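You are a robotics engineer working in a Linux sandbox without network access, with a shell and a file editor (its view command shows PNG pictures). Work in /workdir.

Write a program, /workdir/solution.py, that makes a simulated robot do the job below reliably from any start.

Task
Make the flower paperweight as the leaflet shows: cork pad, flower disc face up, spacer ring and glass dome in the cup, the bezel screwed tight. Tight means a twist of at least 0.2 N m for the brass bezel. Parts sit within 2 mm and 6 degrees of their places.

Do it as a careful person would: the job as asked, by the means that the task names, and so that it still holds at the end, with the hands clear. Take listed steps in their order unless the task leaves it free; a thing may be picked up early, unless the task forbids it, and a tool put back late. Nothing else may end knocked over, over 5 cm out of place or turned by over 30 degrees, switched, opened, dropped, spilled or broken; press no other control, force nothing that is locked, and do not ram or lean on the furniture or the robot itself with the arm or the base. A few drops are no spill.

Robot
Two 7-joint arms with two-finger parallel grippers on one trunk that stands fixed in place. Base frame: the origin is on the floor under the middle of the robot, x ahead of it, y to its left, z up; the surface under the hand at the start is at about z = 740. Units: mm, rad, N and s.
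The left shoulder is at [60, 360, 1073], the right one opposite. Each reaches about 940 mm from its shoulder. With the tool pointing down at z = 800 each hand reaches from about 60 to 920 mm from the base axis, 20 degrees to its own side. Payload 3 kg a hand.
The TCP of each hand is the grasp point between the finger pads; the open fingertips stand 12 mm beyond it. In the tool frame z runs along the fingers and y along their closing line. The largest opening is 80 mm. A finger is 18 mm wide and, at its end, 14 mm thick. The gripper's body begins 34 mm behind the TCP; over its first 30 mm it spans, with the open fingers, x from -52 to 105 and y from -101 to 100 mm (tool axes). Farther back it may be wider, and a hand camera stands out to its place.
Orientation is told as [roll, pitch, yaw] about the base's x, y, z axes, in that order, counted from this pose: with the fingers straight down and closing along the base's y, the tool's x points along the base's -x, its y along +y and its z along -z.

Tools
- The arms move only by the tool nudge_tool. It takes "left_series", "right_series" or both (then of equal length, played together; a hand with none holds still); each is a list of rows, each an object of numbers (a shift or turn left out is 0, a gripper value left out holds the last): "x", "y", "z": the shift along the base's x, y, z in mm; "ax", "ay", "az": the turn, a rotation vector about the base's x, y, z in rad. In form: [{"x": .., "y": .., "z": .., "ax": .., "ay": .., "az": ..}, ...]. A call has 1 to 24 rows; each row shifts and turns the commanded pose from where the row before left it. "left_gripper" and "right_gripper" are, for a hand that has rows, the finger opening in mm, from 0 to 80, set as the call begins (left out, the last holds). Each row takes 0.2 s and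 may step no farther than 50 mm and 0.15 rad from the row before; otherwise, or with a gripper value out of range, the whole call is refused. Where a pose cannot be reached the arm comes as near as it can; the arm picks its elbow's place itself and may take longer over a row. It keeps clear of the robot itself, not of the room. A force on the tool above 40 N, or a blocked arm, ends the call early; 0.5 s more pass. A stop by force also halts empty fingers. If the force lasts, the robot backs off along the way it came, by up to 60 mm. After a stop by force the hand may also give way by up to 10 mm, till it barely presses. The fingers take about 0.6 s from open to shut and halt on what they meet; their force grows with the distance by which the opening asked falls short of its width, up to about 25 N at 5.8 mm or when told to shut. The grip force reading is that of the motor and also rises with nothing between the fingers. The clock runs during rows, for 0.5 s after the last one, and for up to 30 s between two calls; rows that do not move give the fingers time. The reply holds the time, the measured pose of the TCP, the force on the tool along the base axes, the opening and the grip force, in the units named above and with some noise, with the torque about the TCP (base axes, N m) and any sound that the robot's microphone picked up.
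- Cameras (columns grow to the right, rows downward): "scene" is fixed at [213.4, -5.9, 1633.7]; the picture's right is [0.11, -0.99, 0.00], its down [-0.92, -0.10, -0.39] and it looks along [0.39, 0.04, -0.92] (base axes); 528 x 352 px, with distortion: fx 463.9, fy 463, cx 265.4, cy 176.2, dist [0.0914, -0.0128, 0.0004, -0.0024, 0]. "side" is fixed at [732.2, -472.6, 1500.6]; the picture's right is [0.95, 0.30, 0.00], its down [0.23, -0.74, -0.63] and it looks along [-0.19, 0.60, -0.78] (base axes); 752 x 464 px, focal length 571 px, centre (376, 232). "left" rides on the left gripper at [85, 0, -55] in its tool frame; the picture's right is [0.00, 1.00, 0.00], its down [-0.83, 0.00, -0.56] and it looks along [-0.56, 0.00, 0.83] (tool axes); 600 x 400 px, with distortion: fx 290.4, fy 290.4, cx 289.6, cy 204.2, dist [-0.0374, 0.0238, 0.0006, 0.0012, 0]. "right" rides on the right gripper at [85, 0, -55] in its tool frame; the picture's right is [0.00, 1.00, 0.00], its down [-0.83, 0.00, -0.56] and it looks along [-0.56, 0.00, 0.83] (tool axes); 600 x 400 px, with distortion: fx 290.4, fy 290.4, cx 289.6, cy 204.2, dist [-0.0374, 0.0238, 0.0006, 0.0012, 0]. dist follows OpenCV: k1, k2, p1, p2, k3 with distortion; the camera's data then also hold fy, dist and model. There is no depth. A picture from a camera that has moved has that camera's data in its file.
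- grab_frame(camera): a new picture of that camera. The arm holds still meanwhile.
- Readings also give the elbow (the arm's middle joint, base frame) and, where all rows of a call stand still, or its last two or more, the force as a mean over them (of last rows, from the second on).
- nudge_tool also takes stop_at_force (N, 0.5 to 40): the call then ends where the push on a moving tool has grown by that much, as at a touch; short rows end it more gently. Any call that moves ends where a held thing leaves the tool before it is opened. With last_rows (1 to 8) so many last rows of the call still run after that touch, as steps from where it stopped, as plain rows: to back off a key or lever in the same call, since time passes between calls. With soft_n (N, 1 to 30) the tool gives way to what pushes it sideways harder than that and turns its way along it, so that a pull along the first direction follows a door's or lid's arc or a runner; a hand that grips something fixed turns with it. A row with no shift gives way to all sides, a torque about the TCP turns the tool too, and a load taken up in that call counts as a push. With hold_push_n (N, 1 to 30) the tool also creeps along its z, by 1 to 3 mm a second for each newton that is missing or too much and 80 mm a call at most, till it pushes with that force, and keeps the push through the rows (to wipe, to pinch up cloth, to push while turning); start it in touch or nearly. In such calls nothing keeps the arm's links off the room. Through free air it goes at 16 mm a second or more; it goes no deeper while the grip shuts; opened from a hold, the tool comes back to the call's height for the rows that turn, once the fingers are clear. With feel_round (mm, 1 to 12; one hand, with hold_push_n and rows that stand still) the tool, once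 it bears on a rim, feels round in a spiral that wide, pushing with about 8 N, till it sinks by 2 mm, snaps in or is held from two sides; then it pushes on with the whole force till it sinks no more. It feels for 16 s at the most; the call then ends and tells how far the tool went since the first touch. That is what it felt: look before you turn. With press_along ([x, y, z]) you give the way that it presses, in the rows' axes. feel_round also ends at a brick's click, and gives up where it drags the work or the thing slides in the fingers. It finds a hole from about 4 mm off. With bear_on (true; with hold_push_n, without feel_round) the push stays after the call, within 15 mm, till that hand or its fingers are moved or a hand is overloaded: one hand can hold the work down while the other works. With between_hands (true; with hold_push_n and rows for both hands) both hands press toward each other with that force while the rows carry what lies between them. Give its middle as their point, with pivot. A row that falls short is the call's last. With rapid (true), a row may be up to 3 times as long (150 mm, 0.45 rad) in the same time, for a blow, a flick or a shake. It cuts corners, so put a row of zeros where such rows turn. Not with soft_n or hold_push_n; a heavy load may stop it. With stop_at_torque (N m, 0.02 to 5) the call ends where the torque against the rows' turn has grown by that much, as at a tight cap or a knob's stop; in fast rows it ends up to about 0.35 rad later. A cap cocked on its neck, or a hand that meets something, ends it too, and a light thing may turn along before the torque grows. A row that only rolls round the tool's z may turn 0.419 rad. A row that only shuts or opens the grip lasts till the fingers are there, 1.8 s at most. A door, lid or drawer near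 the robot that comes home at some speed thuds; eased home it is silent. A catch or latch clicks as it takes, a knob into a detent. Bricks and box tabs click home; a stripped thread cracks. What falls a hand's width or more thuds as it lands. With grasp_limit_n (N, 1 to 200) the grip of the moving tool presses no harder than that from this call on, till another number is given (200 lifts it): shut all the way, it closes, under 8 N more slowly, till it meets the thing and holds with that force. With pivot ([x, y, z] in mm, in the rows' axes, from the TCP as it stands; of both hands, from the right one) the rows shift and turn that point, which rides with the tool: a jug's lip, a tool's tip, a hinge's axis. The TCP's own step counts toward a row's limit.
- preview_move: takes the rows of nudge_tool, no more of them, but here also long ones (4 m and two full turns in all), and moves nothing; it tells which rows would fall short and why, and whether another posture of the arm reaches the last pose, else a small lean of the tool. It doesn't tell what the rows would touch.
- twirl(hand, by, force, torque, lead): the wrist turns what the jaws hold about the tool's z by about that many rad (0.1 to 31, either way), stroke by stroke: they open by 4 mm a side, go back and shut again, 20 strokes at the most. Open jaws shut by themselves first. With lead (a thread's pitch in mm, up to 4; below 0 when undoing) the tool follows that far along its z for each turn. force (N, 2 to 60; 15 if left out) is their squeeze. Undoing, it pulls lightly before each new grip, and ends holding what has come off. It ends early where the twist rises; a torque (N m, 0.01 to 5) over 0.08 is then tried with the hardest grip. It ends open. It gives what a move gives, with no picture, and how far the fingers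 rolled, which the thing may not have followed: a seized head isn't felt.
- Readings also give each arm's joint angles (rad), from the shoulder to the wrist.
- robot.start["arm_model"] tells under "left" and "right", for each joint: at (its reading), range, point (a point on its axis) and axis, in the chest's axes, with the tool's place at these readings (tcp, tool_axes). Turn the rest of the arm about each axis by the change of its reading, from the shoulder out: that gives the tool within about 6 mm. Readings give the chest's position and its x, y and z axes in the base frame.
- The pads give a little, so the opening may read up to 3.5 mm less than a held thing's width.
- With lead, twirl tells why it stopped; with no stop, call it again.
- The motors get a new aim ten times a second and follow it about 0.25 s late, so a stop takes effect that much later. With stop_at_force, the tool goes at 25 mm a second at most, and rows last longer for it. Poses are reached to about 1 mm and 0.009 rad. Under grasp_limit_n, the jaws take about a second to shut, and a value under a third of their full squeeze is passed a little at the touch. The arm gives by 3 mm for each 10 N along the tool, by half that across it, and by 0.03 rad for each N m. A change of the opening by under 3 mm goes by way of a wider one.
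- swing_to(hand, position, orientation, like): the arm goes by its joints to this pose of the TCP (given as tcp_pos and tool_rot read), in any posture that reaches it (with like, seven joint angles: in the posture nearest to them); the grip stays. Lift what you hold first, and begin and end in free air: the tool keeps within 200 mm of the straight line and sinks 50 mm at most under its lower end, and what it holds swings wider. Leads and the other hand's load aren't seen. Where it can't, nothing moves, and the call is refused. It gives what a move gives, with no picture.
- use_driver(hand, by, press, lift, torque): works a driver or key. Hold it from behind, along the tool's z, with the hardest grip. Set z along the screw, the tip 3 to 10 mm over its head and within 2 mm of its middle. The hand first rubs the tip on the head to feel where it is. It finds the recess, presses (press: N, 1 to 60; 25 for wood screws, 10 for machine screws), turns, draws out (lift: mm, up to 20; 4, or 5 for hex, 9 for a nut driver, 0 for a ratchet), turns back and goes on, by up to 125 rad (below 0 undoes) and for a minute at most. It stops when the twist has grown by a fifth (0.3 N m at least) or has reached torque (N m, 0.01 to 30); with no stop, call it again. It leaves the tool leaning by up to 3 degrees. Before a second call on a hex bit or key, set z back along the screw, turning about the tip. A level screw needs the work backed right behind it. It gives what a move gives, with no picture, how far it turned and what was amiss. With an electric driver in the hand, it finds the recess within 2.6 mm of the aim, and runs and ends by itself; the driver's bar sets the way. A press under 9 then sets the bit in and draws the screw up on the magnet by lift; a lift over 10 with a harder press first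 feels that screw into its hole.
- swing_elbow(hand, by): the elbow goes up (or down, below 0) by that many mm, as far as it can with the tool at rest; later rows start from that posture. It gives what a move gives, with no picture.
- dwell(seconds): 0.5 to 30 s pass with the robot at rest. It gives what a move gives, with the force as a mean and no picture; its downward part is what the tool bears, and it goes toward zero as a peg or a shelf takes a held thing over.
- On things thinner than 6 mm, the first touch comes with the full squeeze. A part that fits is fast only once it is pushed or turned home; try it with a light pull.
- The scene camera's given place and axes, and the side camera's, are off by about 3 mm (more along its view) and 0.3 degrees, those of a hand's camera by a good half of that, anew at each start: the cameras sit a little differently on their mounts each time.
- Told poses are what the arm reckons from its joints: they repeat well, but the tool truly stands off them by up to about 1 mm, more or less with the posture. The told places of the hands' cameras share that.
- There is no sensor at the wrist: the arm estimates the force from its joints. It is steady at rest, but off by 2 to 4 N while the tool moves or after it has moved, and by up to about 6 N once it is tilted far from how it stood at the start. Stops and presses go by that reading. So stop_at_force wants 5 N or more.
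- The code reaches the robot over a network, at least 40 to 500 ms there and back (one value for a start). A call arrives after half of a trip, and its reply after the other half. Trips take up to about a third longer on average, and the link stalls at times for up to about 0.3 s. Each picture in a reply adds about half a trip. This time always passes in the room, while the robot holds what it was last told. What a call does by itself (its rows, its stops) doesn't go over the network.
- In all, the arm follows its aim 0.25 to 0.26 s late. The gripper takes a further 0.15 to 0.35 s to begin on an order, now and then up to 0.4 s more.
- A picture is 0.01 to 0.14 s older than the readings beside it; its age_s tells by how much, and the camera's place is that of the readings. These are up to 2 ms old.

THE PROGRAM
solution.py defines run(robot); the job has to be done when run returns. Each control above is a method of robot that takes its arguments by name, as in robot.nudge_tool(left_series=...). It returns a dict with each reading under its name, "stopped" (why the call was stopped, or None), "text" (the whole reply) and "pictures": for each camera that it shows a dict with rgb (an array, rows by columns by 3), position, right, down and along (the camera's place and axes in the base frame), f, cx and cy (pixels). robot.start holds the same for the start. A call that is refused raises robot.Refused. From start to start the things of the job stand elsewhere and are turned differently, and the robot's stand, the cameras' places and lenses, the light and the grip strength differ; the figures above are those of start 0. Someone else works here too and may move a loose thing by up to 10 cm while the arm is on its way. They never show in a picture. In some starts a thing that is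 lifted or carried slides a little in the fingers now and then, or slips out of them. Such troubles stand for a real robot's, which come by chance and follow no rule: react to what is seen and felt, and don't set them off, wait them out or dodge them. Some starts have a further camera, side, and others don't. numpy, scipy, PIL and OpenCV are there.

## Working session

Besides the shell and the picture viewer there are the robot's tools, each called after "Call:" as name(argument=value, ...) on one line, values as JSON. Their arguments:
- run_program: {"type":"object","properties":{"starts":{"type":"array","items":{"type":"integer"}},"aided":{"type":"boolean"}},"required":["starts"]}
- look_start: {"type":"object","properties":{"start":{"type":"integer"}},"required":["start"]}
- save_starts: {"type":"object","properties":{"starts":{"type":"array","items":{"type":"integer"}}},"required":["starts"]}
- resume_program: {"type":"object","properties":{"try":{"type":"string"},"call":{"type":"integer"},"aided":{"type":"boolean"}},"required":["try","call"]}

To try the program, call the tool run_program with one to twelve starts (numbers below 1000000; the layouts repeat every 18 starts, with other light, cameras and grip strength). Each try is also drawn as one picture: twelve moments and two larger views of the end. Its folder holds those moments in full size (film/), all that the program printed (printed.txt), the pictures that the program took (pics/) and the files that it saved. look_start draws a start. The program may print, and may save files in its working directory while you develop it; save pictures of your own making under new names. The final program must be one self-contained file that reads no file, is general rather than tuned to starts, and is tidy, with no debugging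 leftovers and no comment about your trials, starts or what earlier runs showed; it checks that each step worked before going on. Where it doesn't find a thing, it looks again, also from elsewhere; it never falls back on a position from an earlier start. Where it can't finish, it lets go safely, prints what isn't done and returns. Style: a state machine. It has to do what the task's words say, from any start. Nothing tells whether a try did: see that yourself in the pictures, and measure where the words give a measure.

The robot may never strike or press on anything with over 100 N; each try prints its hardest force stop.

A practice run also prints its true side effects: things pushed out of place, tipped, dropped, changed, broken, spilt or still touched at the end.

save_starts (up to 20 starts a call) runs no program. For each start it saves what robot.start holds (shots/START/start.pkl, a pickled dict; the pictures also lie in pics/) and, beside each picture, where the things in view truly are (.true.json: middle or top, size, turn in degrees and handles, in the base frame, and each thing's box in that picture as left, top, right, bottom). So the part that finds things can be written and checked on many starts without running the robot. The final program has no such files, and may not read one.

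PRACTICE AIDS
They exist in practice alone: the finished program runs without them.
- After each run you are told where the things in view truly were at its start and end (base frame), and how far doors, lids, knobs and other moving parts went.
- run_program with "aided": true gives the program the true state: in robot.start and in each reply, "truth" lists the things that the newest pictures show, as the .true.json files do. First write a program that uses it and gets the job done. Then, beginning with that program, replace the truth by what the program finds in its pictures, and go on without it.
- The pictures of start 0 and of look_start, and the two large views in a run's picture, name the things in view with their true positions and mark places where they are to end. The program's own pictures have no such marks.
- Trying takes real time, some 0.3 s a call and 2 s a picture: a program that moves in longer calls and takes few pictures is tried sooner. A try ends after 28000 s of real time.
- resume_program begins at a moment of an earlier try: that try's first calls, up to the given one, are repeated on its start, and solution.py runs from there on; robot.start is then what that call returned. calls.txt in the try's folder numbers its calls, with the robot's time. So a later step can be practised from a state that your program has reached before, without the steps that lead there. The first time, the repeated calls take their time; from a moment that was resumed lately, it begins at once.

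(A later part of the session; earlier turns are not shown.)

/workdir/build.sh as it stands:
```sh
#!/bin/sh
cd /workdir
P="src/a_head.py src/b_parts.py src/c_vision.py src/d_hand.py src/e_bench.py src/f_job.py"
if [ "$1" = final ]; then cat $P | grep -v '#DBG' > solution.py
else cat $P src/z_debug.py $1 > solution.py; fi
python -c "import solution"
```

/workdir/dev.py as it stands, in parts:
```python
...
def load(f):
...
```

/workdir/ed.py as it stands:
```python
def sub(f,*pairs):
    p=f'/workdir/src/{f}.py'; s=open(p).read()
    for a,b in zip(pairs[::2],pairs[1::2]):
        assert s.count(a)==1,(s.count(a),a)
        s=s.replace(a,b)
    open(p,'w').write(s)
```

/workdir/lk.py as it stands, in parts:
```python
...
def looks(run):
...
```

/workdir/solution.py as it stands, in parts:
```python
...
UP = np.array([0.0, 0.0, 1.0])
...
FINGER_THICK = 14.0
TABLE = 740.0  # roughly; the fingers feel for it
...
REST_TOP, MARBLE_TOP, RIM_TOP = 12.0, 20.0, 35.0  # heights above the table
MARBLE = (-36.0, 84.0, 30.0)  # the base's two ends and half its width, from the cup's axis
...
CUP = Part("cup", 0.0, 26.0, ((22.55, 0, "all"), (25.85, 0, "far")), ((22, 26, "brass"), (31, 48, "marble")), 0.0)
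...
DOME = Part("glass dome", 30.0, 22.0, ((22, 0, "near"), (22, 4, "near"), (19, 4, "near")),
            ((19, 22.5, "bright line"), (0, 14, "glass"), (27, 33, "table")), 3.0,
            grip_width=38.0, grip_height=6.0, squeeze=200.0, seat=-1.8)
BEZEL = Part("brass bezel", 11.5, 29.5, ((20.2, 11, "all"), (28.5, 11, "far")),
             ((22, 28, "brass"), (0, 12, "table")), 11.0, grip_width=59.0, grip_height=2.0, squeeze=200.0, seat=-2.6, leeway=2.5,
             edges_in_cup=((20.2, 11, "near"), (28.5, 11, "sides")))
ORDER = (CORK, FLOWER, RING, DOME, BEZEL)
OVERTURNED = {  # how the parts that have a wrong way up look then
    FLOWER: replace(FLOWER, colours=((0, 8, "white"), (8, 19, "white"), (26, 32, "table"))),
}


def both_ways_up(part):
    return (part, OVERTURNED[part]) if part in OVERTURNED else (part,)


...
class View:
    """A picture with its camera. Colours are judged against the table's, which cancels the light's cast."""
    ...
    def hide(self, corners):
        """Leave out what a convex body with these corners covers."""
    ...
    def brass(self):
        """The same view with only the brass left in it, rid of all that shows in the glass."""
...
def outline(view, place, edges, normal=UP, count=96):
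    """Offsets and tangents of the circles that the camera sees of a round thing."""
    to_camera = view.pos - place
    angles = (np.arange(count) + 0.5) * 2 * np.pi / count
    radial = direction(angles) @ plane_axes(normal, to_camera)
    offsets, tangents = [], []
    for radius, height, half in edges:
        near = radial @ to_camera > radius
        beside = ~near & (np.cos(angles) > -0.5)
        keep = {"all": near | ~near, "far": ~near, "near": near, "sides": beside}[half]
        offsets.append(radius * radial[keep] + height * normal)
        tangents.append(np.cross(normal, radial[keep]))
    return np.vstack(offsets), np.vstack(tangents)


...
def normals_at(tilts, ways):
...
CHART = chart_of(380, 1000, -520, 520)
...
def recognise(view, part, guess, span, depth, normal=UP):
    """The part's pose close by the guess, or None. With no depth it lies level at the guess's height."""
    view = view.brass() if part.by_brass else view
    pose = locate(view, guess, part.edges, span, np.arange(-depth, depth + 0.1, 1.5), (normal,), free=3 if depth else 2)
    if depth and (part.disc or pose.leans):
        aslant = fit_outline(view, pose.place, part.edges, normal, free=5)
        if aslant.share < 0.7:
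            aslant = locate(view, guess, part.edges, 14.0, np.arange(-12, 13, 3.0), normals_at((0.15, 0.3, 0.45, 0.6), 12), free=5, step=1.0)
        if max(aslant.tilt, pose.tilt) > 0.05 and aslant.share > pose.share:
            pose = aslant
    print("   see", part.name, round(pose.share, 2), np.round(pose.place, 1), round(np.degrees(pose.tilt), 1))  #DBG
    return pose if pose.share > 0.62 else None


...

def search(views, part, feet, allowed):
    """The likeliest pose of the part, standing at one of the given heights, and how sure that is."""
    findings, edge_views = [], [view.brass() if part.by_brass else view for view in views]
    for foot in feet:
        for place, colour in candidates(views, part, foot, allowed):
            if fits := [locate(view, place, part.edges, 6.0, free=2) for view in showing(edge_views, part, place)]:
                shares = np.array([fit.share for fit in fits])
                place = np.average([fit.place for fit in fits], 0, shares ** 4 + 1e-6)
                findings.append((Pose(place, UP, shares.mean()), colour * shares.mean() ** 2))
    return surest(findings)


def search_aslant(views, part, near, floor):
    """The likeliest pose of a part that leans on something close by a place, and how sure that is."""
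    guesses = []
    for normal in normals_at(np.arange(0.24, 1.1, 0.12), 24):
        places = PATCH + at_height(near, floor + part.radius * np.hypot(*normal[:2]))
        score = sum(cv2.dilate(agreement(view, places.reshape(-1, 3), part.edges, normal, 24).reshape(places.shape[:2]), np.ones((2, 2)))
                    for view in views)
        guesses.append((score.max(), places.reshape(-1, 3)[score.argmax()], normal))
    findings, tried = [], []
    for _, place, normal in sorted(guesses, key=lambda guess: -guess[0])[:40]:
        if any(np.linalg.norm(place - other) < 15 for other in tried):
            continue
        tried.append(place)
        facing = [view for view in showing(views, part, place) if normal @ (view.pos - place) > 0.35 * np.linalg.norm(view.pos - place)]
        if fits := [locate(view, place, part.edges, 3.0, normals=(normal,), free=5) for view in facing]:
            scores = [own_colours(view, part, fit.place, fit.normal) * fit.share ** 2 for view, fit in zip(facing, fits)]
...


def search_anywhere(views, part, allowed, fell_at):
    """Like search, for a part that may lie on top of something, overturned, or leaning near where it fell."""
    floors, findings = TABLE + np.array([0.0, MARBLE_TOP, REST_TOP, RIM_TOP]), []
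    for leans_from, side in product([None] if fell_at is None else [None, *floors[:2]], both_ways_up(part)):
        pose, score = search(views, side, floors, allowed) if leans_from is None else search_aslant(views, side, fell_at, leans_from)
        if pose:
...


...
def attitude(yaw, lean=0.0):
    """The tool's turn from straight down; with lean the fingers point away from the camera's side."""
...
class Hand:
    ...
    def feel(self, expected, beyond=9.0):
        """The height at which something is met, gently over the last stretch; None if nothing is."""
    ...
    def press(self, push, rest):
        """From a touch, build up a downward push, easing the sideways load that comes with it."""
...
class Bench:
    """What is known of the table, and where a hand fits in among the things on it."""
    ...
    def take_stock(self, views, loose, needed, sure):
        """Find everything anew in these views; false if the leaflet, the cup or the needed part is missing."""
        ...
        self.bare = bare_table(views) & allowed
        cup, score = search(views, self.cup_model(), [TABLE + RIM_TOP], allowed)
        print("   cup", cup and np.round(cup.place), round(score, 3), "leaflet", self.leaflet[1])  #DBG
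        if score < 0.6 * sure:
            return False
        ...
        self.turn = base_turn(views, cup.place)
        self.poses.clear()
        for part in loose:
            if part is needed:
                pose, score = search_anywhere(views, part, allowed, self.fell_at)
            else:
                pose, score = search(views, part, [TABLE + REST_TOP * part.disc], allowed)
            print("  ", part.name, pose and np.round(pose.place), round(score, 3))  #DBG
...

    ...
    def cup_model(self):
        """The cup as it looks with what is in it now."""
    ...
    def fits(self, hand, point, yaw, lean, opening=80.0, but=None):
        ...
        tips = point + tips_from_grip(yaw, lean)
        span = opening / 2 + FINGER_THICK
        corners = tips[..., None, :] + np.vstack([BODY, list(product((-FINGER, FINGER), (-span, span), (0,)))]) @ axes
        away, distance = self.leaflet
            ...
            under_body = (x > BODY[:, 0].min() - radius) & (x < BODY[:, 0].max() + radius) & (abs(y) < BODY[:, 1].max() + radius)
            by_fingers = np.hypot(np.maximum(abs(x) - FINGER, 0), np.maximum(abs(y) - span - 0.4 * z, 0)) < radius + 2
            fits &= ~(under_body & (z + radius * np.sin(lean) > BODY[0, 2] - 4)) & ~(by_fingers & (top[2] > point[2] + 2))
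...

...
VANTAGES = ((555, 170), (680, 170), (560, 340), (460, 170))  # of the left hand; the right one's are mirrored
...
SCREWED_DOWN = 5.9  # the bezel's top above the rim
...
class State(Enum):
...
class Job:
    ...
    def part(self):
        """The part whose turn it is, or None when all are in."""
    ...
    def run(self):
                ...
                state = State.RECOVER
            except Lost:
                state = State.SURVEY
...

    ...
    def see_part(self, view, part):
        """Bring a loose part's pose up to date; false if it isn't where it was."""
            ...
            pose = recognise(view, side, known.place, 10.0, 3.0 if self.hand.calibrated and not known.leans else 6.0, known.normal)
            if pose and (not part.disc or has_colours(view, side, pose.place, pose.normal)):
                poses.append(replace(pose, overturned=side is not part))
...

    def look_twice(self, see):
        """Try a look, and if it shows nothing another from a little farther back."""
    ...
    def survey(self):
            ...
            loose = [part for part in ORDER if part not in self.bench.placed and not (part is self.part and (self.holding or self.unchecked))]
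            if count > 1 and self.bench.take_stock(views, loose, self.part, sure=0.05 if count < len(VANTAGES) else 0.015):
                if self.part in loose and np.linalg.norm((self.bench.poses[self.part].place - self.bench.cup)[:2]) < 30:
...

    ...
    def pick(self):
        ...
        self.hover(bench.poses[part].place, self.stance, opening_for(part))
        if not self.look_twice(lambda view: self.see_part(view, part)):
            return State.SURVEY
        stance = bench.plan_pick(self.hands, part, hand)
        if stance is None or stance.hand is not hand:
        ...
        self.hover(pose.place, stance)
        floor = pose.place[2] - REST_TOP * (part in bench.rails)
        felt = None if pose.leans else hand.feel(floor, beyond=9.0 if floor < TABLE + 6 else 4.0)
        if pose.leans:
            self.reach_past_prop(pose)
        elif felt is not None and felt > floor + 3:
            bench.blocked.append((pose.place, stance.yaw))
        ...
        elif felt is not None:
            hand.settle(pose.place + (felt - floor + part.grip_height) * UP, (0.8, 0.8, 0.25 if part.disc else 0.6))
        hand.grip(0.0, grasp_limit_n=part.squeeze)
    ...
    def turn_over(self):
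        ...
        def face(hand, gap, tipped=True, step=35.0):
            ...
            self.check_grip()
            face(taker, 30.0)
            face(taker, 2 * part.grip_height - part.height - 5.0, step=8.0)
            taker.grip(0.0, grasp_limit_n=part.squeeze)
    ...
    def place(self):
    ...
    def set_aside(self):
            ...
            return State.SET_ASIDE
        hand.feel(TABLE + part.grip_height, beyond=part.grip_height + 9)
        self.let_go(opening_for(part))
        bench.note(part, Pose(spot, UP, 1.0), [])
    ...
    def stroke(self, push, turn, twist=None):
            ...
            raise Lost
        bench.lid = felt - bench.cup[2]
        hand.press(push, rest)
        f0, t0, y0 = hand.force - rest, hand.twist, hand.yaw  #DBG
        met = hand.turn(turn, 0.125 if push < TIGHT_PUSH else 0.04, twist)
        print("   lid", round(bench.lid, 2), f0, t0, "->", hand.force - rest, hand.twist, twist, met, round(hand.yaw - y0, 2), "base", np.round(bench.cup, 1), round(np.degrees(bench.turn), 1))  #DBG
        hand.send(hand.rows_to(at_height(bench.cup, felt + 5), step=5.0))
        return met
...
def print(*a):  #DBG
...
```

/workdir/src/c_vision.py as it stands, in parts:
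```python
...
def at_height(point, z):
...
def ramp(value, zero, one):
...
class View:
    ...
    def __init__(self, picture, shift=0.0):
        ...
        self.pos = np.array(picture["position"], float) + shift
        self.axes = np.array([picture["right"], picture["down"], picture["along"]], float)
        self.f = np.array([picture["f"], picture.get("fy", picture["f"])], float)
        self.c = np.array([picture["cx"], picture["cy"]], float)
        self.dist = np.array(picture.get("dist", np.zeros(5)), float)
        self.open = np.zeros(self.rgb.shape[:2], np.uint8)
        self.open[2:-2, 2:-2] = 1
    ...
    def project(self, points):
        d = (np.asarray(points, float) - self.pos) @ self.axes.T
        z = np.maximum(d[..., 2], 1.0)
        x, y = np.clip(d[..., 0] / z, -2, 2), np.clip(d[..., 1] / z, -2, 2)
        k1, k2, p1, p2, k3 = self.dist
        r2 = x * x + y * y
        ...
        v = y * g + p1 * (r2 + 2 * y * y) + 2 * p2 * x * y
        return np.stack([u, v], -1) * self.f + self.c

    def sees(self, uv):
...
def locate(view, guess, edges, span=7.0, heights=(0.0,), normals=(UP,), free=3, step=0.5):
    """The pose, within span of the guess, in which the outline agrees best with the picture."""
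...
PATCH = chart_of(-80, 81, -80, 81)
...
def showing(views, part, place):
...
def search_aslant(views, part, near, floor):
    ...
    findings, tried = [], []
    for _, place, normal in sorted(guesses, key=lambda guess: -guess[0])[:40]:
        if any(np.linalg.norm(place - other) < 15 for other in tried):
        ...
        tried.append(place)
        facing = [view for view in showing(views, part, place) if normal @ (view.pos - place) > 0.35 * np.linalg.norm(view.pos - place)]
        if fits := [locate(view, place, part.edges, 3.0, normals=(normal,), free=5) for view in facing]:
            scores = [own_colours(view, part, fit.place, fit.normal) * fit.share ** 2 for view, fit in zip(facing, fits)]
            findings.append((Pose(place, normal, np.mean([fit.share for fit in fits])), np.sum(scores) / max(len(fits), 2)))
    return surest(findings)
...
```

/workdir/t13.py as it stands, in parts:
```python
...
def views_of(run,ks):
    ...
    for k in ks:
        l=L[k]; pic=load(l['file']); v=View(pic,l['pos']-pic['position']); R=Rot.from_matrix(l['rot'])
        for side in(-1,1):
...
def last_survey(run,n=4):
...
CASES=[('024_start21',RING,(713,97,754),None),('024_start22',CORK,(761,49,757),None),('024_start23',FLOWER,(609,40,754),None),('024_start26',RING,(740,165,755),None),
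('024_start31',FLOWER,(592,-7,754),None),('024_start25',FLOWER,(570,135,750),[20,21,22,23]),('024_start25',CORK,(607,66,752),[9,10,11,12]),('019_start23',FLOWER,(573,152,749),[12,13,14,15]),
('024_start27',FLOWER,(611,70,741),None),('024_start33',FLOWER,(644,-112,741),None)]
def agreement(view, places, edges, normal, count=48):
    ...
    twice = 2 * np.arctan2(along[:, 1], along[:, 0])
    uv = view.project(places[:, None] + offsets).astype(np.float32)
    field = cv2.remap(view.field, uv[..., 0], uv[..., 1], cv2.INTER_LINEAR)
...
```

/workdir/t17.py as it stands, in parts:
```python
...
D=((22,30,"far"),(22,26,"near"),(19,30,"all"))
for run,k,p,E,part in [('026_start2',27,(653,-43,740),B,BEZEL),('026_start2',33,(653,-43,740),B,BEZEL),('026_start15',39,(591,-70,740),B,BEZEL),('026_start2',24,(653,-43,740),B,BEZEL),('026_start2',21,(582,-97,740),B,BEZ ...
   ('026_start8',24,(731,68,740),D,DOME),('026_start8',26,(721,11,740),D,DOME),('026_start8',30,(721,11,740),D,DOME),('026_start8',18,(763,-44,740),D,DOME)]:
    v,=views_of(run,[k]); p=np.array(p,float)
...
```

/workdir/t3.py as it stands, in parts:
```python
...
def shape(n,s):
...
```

View /tmp/a.png

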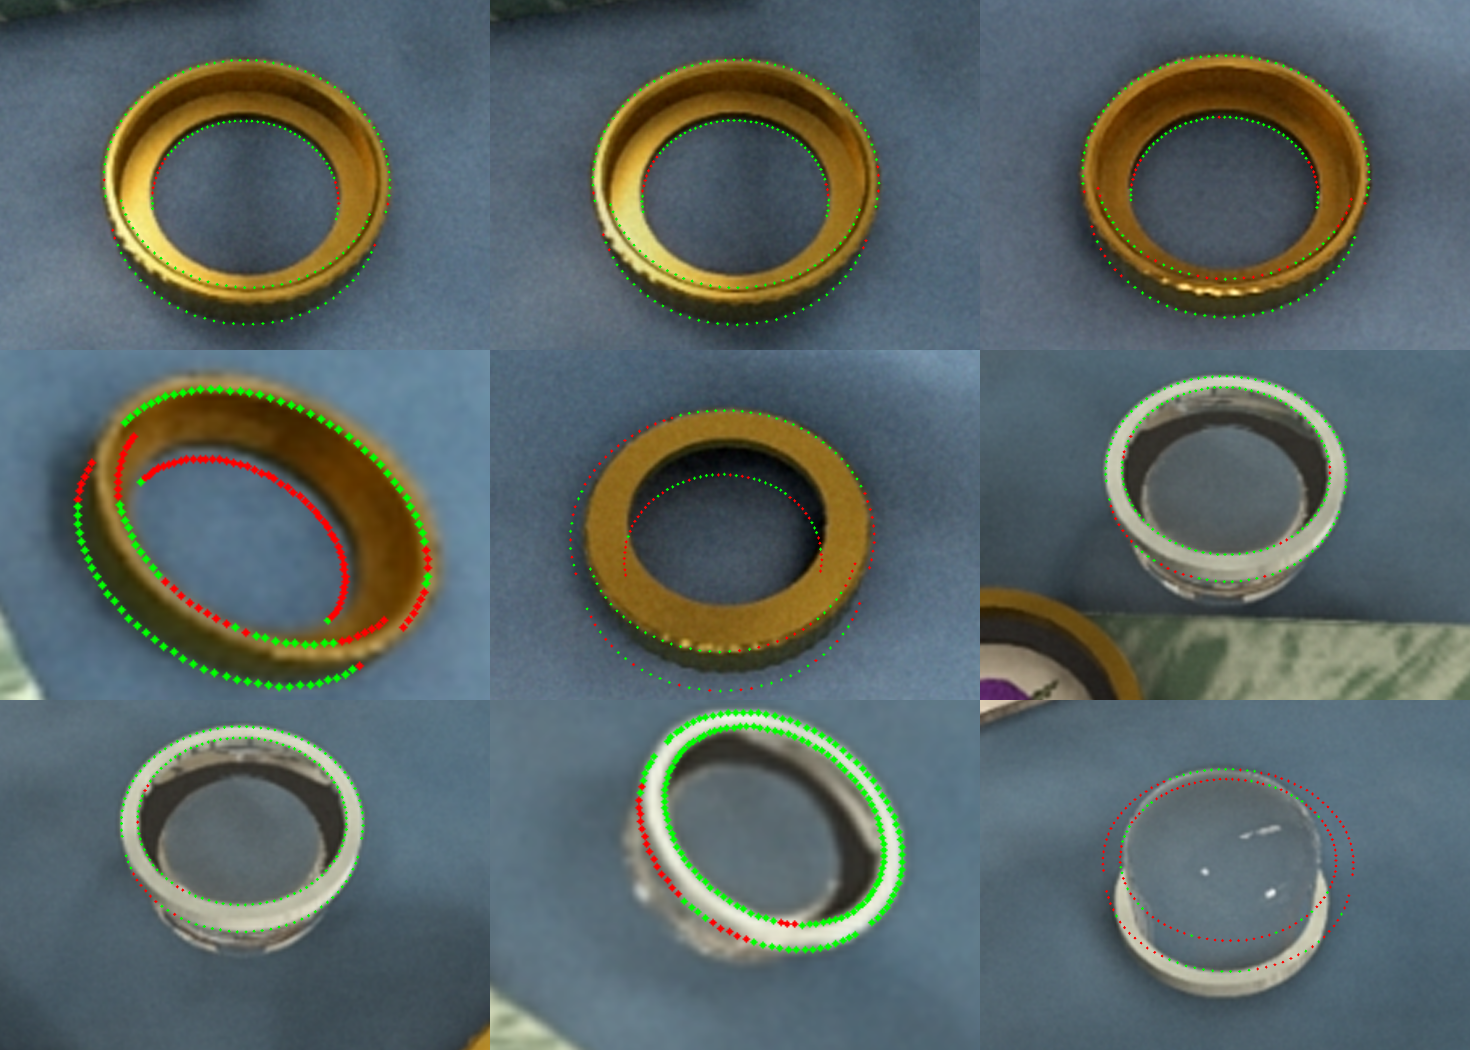

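```bash
cd /workdir && python - <<'E'
from ed import sub
sub('b_parts','''(26, 32, "table"))),
}''','''(26, 32, "table"))),
    DOME: replace(DOME, edges=((22, 30, "far"), (22, 26, "near"), (19, 30, "all")),
                  colours=((19, 22.5, "bright line"), (19.5, 21.5, "grey")), colours_at=30.0, grip_height=20.0),
    BEZEL: replace(BEZEL, edges=((29.2, 11, "far"), (26.4, 11, "near"), (20.2, 2.2, "far"), (29.4, 0, "near")), colours_at=5.0),
}''',
'''    return (part, OVERTURNED[part]) if part in OVERTURNED else (part,)
''','''    return (part, OVERTURNED[part]) if part in OVERTURNED else (part,)
''')
sub('c_vision','''        near = radial @ to_camera > radius
''','''        near = radial @ to_camera > min(radius, radial[0] @ to_camera / 2)
''',
'''def search(views, part, feet, allowed):
    """The likeliest pose of the part, standing at one of the given heights, and how sure that is."""
    findings, edge_views = [], [view.brass() if part.by_brass else view for view in views]
    for foot in feet:
''','''def search(views, part, floors):
    """The likeliest pose of the part, and how sure that is. Floors are heights, each with its cells of the chart."""
    findings, edge_views = [], [view.brass() if part.by_brass else view for view in views]
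    for foot, allowed in floors.items():
''',
'''normals_at(np.arange(0.24, 1.1, 0.12), 24)''','''normals_at(np.arange(0.24, 1.5, 0.12), 28)''',
'''def search_anywhere(views, part, allowed, fell_at):
    """Like search, for a part that may lie on top of something, overturned, or leaning near where it fell."""
    floors, findings = TABLE + np.array([0.0, MARBLE_TOP, REST_TOP, RIM_TOP]), []
    for leans_from, side in product([None] if fell_at is None else [None, *floors[:2]], both_ways_up(part)):
''','''def search_any_way(views, part, floors, fell_at):
    """Like search, for a part that may be overturned, or lean on something near where it fell."""
    findings = []
    for leans_from, side in product([None] if fell_at is None else [None, TABLE, TABLE + MARBLE_TOP], both_ways_up(part)):
''',
'''    return pose if pose.share > 0.62 else None''','''    return pose if pose.share > (0.7 if pose.leans else 0.62) else None''')
sub('e_bench','''search(views, self.cup_model(), [TABLE + RIM_TOP], allowed)''','''search(views, self.cup_model(), {TABLE + RIM_TOP: allowed})''',
'''        if score < 0.6 * sure:''','''        if score < 0.3 * sure:''',
'''        self.poses.clear()
''','''        self.poses.clear()
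        along, across, _ = np.moveaxis((CHART - self.cup) @ attitude(self.turn).as_matrix(), -1, 0)
        floors = {TABLE: allowed, TABLE + REST_TOP: allowed, TABLE + RIM_TOP: np.hypot(along, across) < CUP.radius,
                  TABLE + MARBLE_TOP: (along > 0) & (along < MARBLE[1]) & (abs(across) < MARBLE[2])}
''',
'''search_anywhere(views, part, allowed, self.fell_at)''','''search_any_way(views, part, floors, self.fell_at)''',
'''search(views, part, [TABLE + REST_TOP * part.disc], allowed)''','''search(views, part, {TABLE + REST_TOP * part.disc: allowed})''',
'''        span = opening / 2 + FINGER_THICK
''','''        shut, span = but.grip_width / 2 - 3 if but else 0.0, opening / 2 + FINGER_THICK
''',
'''np.maximum(abs(y) - span - 0.4 * z, 0)) < radius + 2''','''abs(y) - np.clip(abs(y), shut, span + 0.4 * np.maximum(z, 0))) < radius + 2''')
sub('f_job','''sure=0.05 if count < len(VANTAGES) else 0.015''','''sure=0.1 if count < len(VANTAGES) else 0.04''',
'''            if pose and (not part.disc or has_colours''','''            if pose and pose.place[2] > TABLE - 6 and (not part.disc or has_colours''',
'''        if not self.look_twice(lambda view: self.see_part(view, part)):
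            return State.SURVEY
        stance = bench.plan_pick''','''        faces_away = bench.poses[part].leans and np.cos(hand.yaw - bench.poses[part].downhill) > 0
        if not self.look_twice(lambda view: self.see_part(view, part) or faces_away):
            return State.SURVEY
        stance = bench.plan_pick''',
'''        floor = pose.place[2] - REST_TOP * (part in bench.rails)
''','''        floor = pose.place[2] - REST_TOP * (part in bench.rails)
        grip_height = both_ways_up(part)[pose.overturned].grip_height
''',
'''hand.feel(floor, beyond=9.0 if floor < TABLE + 6 else 4.0)''','''hand.feel(max(floor, TABLE), beyond=9.0 if floor < TABLE + 6 else 4.0)''',
'''felt is not None and felt > floor + 3:''','''felt is not None and felt > max(floor, TABLE) + 3:''',
'''(felt - floor + part.grip_height) * UP''','''(felt - floor + grip_height) * UP''',
'''face(taker, 2 * part.grip_height - part.height - 5.0, step=8.0)''','''face(taker, part.grip_height + OVERTURNED[part].grip_height - part.height - 5.0, step=8.0)''',
'''            face(taker, 30.0)''','''            face(taker, 35.0)''',
'''        hand.feel(TABLE + part.grip_height, beyond=part.grip_height + 9)
''','''        hand.feel(TABLE + part.radius, beyond=part.radius + 9)
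''',
'''            except Lost:''','''            except (Lost, cv2.error, np.linalg.LinAlgError):''',
'''        bench.lid = felt - bench.cup[2]
        hand.press(push, rest)''','''        bench.lid = felt - bench.cup[2]
        if bench.lid < SCREWED_DOWN / 2:
            bench.placed.remove(BEZEL)
            bench.lid = 0.0
            raise Lost
        hand.press(push, rest)''')
E
./build.sh; cat > t14.py <<'E'
from t13 import *
import solution as S, builtins
S.print=lambda *a: None
def tv(run,ks):
    L=looks(run); out=[]
    for k in ks:
        l=L[k]; pic=load(l['file']); v=S.View(pic,l['pos']-pic['position']); R=Rot.from_matrix(l['rot'])
        for side in(-1,1):
            v.hide(l['tips']+R.apply([(x*(9+3*r),side*(l['width']/2+y*(16+17*r)),46*r) for x,y,r in product((-1,1),(0,1),(0,1))]))
        out.append(v)
    return out
C=[('026_start4',2,(784,28,761),[18,19,20,21],(768,1,0)),('026_start2',4,(653,-43,740),[23,24,25,26],None),('026_start15',4,(592,-70,740),[35,36,37,38],None),('026_start5',4,(620,-75,740),[30,31,32,33],None),
 ('026_start8',3,(731,68,740),[20,21,22,23],None),('026_start8',3,(721,11,740),[28,29,30,31],None),('026_start9',3,(643,-55,740),None,None),('024_start30',3,(551,-222,759),None,None)]
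C+=[(r,ORDER.index(p),t,k,None) for r,p,t,k in CASES]
for run,n,truth,ks,near in C[:int(sys.argv[1])]:
    V=tv(run,ks or last_survey(run)); b=S.Bench(); b.placed=list(S.ORDER[:n]); part=S.ORDER[n]; b.fell_at=np.array(near or np.array(truth)+[20,-25,0],float)
    got=[]; f=S.search_any_way
    def g(*a): got.append(f(*a)); return got[-1]
    S.search_any_way=g; t=time.time(); b.take_stock(V,[part],part,0.1); S.search_any_way=f; p,s=got[0]
    print(run,part.name,truth,p.place.round(),round(np.degrees(p.tilt)),round(np.degrees(p.downhill)),p.overturned,round(p.share,2),round(s,3),round(time.time()-t),flush=True)
E
python t14.py 18
```

```text
Traceback (most recent call last):
  File "/workdir/t14.py", line 19, in <module>
    S.search_any_way=g; t=time.time(); b.take_stock(V,[part],part,0.1); S.search_any_way=f; p,s=got[0]
                                       ~~~~~~~~~~~~^^^^^^^^^^^^^^^^^^^
  File "/workdir/solution.py", line 735, in take_stock
    pose, score = search_any_way(views, part, floors, self.fell_at)
                  ~~~~~~~~~~~~~~^^^^^^^^^^^^^^^^^^^^^^^^^^^^^^^^^^^
  File "/workdir/t14.py", line 18, in g
    def g(*a): got.append(f(*a)); return got[-1]
                          ~^^^^
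  File "/workdir/solution.py", line 404, in search_any_way
    pose, score = search(views, side, floors, allowed) if leans_from is None else search_aslant(views, side, fell_at, leans_from)
                                              ^^^^^^^
NameError: name 'allowed' is not defined
```

```bash
cd /workdir && python - <<'E'
from ed import sub
sub('c_vision','search(views, side, floors, allowed) if','search(views, side, floors) if')
E
./build.sh; python -m pyflakes solution.py 2>&1 | head; timeout 560 python t14.py 18
```

```text
python3.13: No module named pyflakes
026_start4 spacer ring (784, 28, 761) [765.   4. 775.] 0 0 False 0.5 0.048 90
026_start2 brass bezel (653, -43, 740) [653. -44. 747.] 14 -116 True 0.65 0.228 151
026_start15 brass bezel (592, -70, 740) [589. -69. 740.] 0 0 False 0.71 0.246 2
026_start5 brass bezel (620, -75, 740) [620. -74. 747.] 14 -103 True 0.69 0.285 159
026_start8 glass dome (731, 68, 740) [731.  68. 740.] 0 0 True 0.93 0.789 4
026_start8 glass dome (721, 11, 740) [721.  11. 740.] 0 0 True 0.92 0.744 3
026_start9 glass dome (643, -55, 740) [643. -56. 745.] 14 103 False 0.74 0.268 32
```

```bash
cd /workdir && python - <<'E'
from ed import sub
sub('c_vision','''        self.axes = np.array([picture["right"], picture["down"], picture["along"]], float)
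        self.f = np.array([picture["f"], picture.get("fy", picture["f"])], float)
        self.c = np.array([picture["cx"], picture["cy"]], float)
        self.dist = np.array(picture.get("dist", np.zeros(5)), float)
''','''        self.axes = np.float32([picture["right"], picture["down"], picture["along"]])
        self.f = np.float32([picture["f"], picture.get("fy", picture["f"])])
        self.c = np.float32([picture["cx"], picture["cy"]])
        self.dist = np.float32(picture.get("dist", np.zeros(5)))
''',
'''        d = (np.asarray(points, float) - self.pos) @ self.axes.T
        z = np.maximum(d[..., 2], 1.0)
        x, y = np.clip(d[..., 0] / z, -2, 2), np.clip(d[..., 1] / z, -2, 2)
''','''        x, y, z = np.tensordot(self.axes, np.float32(points - self.pos), (1, -1))
        x, y = np.clip(np.array([x, y]) / np.maximum(z, 1), -2, 2)
''',
'''        return np.stack([u, v], -1) * self.f + self.c
''','''        return np.stack([u * self.f[0] + self.c[0], v * self.f[1] + self.c[1]], -1)

    def facing(self, place, normal):
        """The cosine of the angle at which a surface is seen."""
        return normal @ (self.pos - place) / np.linalg.norm(self.pos - place)
''',
'''view.project(places[:, None] + offsets).astype(np.float32)''','''view.project(places[:, None] + offsets)''',
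'''    for normal in normals_at(np.arange(0.24, 1.5, 0.12), 28):
        places = PATCH + at_height(near, floor + part.radius * np.hypot(*normal[:2]))
        score = sum(cv2.dilate(agreement(view, places.reshape(-1, 3), part.edges, normal, 24).reshape(places.shape[:2]), np.ones((2, 2)))
                    for view in views)
        guesses.append((score.max(), places.reshape(-1, 3)[score.argmax()], normal))
''','''    for normal in normals_at(np.arange(0.33, 1.45, 0.12), 28):
        middle = at_height(near, floor + part.radius * np.hypot(*normal[:2]))
        places, score = middle + PATCH.reshape(-1, 3), np.zeros(PATCH.shape[:2])
        for view in views:
            if weight := ramp(view.facing(middle, normal), 0.1, 0.4):
                score += weight * cv2.dilate(agreement(view, places, part.edges, normal, 20).reshape(score.shape), np.ones((2, 2)))
        guesses.append((score.max(), places[score.argmax()], normal))
''',
'''sorted(guesses, key=lambda guess: -guess[0])[:40]:''','''sorted(guesses, key=lambda guess: -guess[0]):''',
'''if normal @ (view.pos - place) > 0.35 * np.linalg.norm(view.pos - place)]''','''if view.facing(place, normal) > 0.3]''',
'''np.sum(scores) / max(len(fits), 2)))''','''np.sum(scores) / (len(fits) + 1)))''')
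E
./build.sh; cat > t17.py <<'E'
from t13 import *
for run,ks,p in [('026_start2',[23,24,25,26,27,33],(653.3,-42.5,739.5)),('026_start15',[35,36,37,38,39,44],(593,-69.5,739.5))]:
  for k in ks:
    v,=views_of(run,[k]); p=np.array(p,float)
    if not showing([v],BEZEL,p): continue
    out=[]
    for E in [((29.2,11,"far"),(26.4,11,"near"),(20.2,2.2,"far"),(29.4,0,"near")),((29.2,11,"far"),(20.2,2.2,"far"),(29.4,0,"near")),((29.2,11,"far"),(20.2,2.2,"far")),((29.2,11,"far"),(20.2,1.2,"far")),((29.2,11,"far"),(20.2,0,"far")),((28.8,11,"far"),(20.2,2.2,"far"),(28.8,0,"near")),((28.8,11,"far"),(20.2,2.2,"far"),(28.8,11,"near")),BEZEL.edges]:
        q=locate(v,p,E,6,free=2); out.append(round(q.share,2))
    print(run,k,out)
E
python t17.py;  timeout 400 python t14.py 1
```

```text
026_start2 23 [0.64, 0.6, 0.87, 0.74, 0.6, 0.65, 0.68, 0.68]
026_start2 24 [0.61, 0.61, 0.78, 0.61, 0.84, 0.62, 0.77, 0.7]
026_start2 25 [0.55, 0.55, 0.7, 0.86, 0.92, 0.54, 0.75, 0.68]
026_start2 26 [0.48, 0.89, 0.93, 0.92, 0.62, 0.86, 0.92, 0.62]
026_start2 27 [0.84, 0.74, 0.77, 0.54, 0.73, 0.79, 0.91, 0.47]
026_start2 33 [0.88, 0.8, 0.82, 0.54, 0.79, 0.78, 0.89, 0.49]
026_start15 35 [0.5, 0.93, 0.66, 0.64, 0.75, 0.84, 0.7, 0.83]
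026_start15 36 [0.62, 0.51, 0.73, 0.76, 0.9, 0.62, 0.72, 0.64]
026_start15 39 [0.88, 0.94, 0.98, 0.61, 0.87, 0.75, 0.86, 0.37]
026_start15 44 [0.6, 0.54, 0.72, 0.78, 0.89, 0.55, 0.71, 0.59]
026_start4 spacer ring (784, 28, 761) [765.   4. 775.] 0 0 False 0.5 0.047 31
```

```bash
cd /workdir && ls && wc -l src/* && cat src/a_head.py src/b_parts.py
```

```text
R.pkl
build.sh
core.py
crop.py
data.py
dev.py
draw.py
ed.py
exp
exp.py
lib.py
lk.py
log.txt
m.py
mont.py
pics
pk.py
pre.py
runs
shots
solution.py
src
src_018
src_024
start0
summ.py
summ.txt
t1.py
t10.py
t11.py
t12.py
t13.py
t14.py
t15.py
t16.py
t17.py
t2.py
t3.py
t4.py
t5.py
t6.py
t7.py
t8.py
t9.py
v1.py
   23 src/a_head.py
   53 src/b_parts.py
  125 src/c_vis0.py
  419 src/c_vision.py
  177 src/d_hand.py
  212 src/e_bench.py
  547 src/f_job.py
   20 src/z_debug.py
 1576 total
"""Assemble the flower paperweight: cork pad, flower disc, spacer ring, glass dome, bezel.

Parts are found with the hand cameras and gripped with the very ends of the fingers, so that
they can be set into the cup's mouth. The bezel is turned by fingertips that press on its top:
the push pins the loose base to the table, and the fingers slip before anything is strained.
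Units are mm, rad and N; places are in the robot's base frame.
"""
from collections import Counter
from copy import copy
from dataclasses import dataclass, replace
from enum import Enum, auto
from itertools import product

import cv2
import numpy as np
from scipy.spatial.transform import Rotation as Rot

UP = np.array([0.0, 0.0, 1.0])
TIP = 12.0  # the fingertips stand this far beyond the TCP
FINGER = 9.0  # half a finger's width
FINGER_THICK = 14.0
TABLE = 740.0  # roughly; the fingers feel for it

# ---------------------------------------------------------------- the kit

REST_TOP, MARBLE_TOP, RIM_TOP = 12.0, 20.0, 35.0  # heights above the table
MARBLE = (-36.0, 84.0, 30.0)  # the base's two ends and half its width, from the cup's axis
LEAF = np.radians(-131.4)  # the leaflet's view from above: the leaf's way, from the name plate's


@dataclass(frozen=True)
class Part:
    """A round thing. Its place is the middle of its foot."""

    name: str
    height: float
    radius: float
    edges: tuple  # circles that show: radius, height, and which half
    colours: tuple  # bands seen from above: inner radius, outer radius, tint
    colours_at: float  # the height of those bands
    grip_width: float = 44.0
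    grip_height: float = 0.0  # of the fingertips above the foot
    squeeze: float = 12.0
    seat: float = 0.0  # of the foot above the cup's rim, once it is set down there
    leeway: float = 1.2  # how far off that seat it may read
    disc: bool = False
    edges_in_cup: tuple = ()  # the circles that still show there
    by_brass: bool = False  # the edges are those of the brass alone


CUP = Part("cup", 0.0, 26.0, ((22.55, 0, "all"), (25.85, 0, "far")), ((22, 26, "brass"), (31, 48, "marble")), 0.0)
CORK = Part("cork pad", 5.0, 22.0, ((21.8, 4.5, "far"), (21.8, 0.5, "near")),
            ((0, 12, "cork"), (12, 19, "cork"), (26, 32, "table")), 4.0, grip_height=1.8, seat=-11.8, disc=True)
FLOWER = Part("flower disc", 2.0, 22.0, ((22, 2.2, "far"), (22, -0.2, "near")),
              ((0, 8, "purple"), (16, 20, "white")), 2.0, grip_height=0.5, seat=-6.8, disc=True)
RING = Part("spacer ring", 3.0, 22.0, ((22, 3, "far"), (22, 0, "near"), (18.9, 3, "near"), (18.9, 0, "far")),
            ((19.5, 21.5, "dark line"), (19.5, 21.5, "grey")), 2.0, grip_height=1.0, seat=-4.8, leeway=1.6, disc=True,
            edges_in_cup=((18.9, 3, "near"), (18.9, 0, "far")))
DOME = Part("glass dome", 30.0, 22.0, ((22, 0, "near"), (22, 4, "near"), (19, 4, "near")),
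            ((19, 22.5, "bright line"), (0, 14, "glass"), (27, 33, "table")), 3.0,
            grip_width=38.0, grip_height=6.0, squeeze=200.0, seat=-1.8)
BEZEL = Part("brass bezel", 11.5, 29.5, ((20.2, 11, "all"), (28.5, 11, "far")),
             ((22, 28, "brass"), (0, 12, "table")), 11.0, grip_width=59.0, grip_height=2.0, squeeze=200.0, seat=-2.6, leeway=2.5,
             edges_in_cup=((20.2, 11, "near"), (28.5, 11, "sides")))
ORDER = (CORK, FLOWER, RING, DOME, BEZEL)
OVERTURNED = {  # how the parts that have a wrong way up look then
    FLOWER: replace(FLOWER, colours=((0, 8, "white"), (8, 19, "white"), (26, 32, "table"))),
    DOME: replace(DOME, edges=((22, 30, "far"), (22, 26, "near"), (19, 30, "all")),
                  colours=((19, 22.5, "bright line"), (19.5, 21.5, "grey")), colours_at=30.0, grip_height=20.0),
    BEZEL: replace(BEZEL, edges=((29.2, 11, "far"), (26.4, 11, "near"), (20.2, 2.2, "far"), (29.4, 0, "near")), colours_at=5.0),
}


def both_ways_up(part):
    return (part, OVERTURNED[part]) if part in OVERTURNED else (part,)
```

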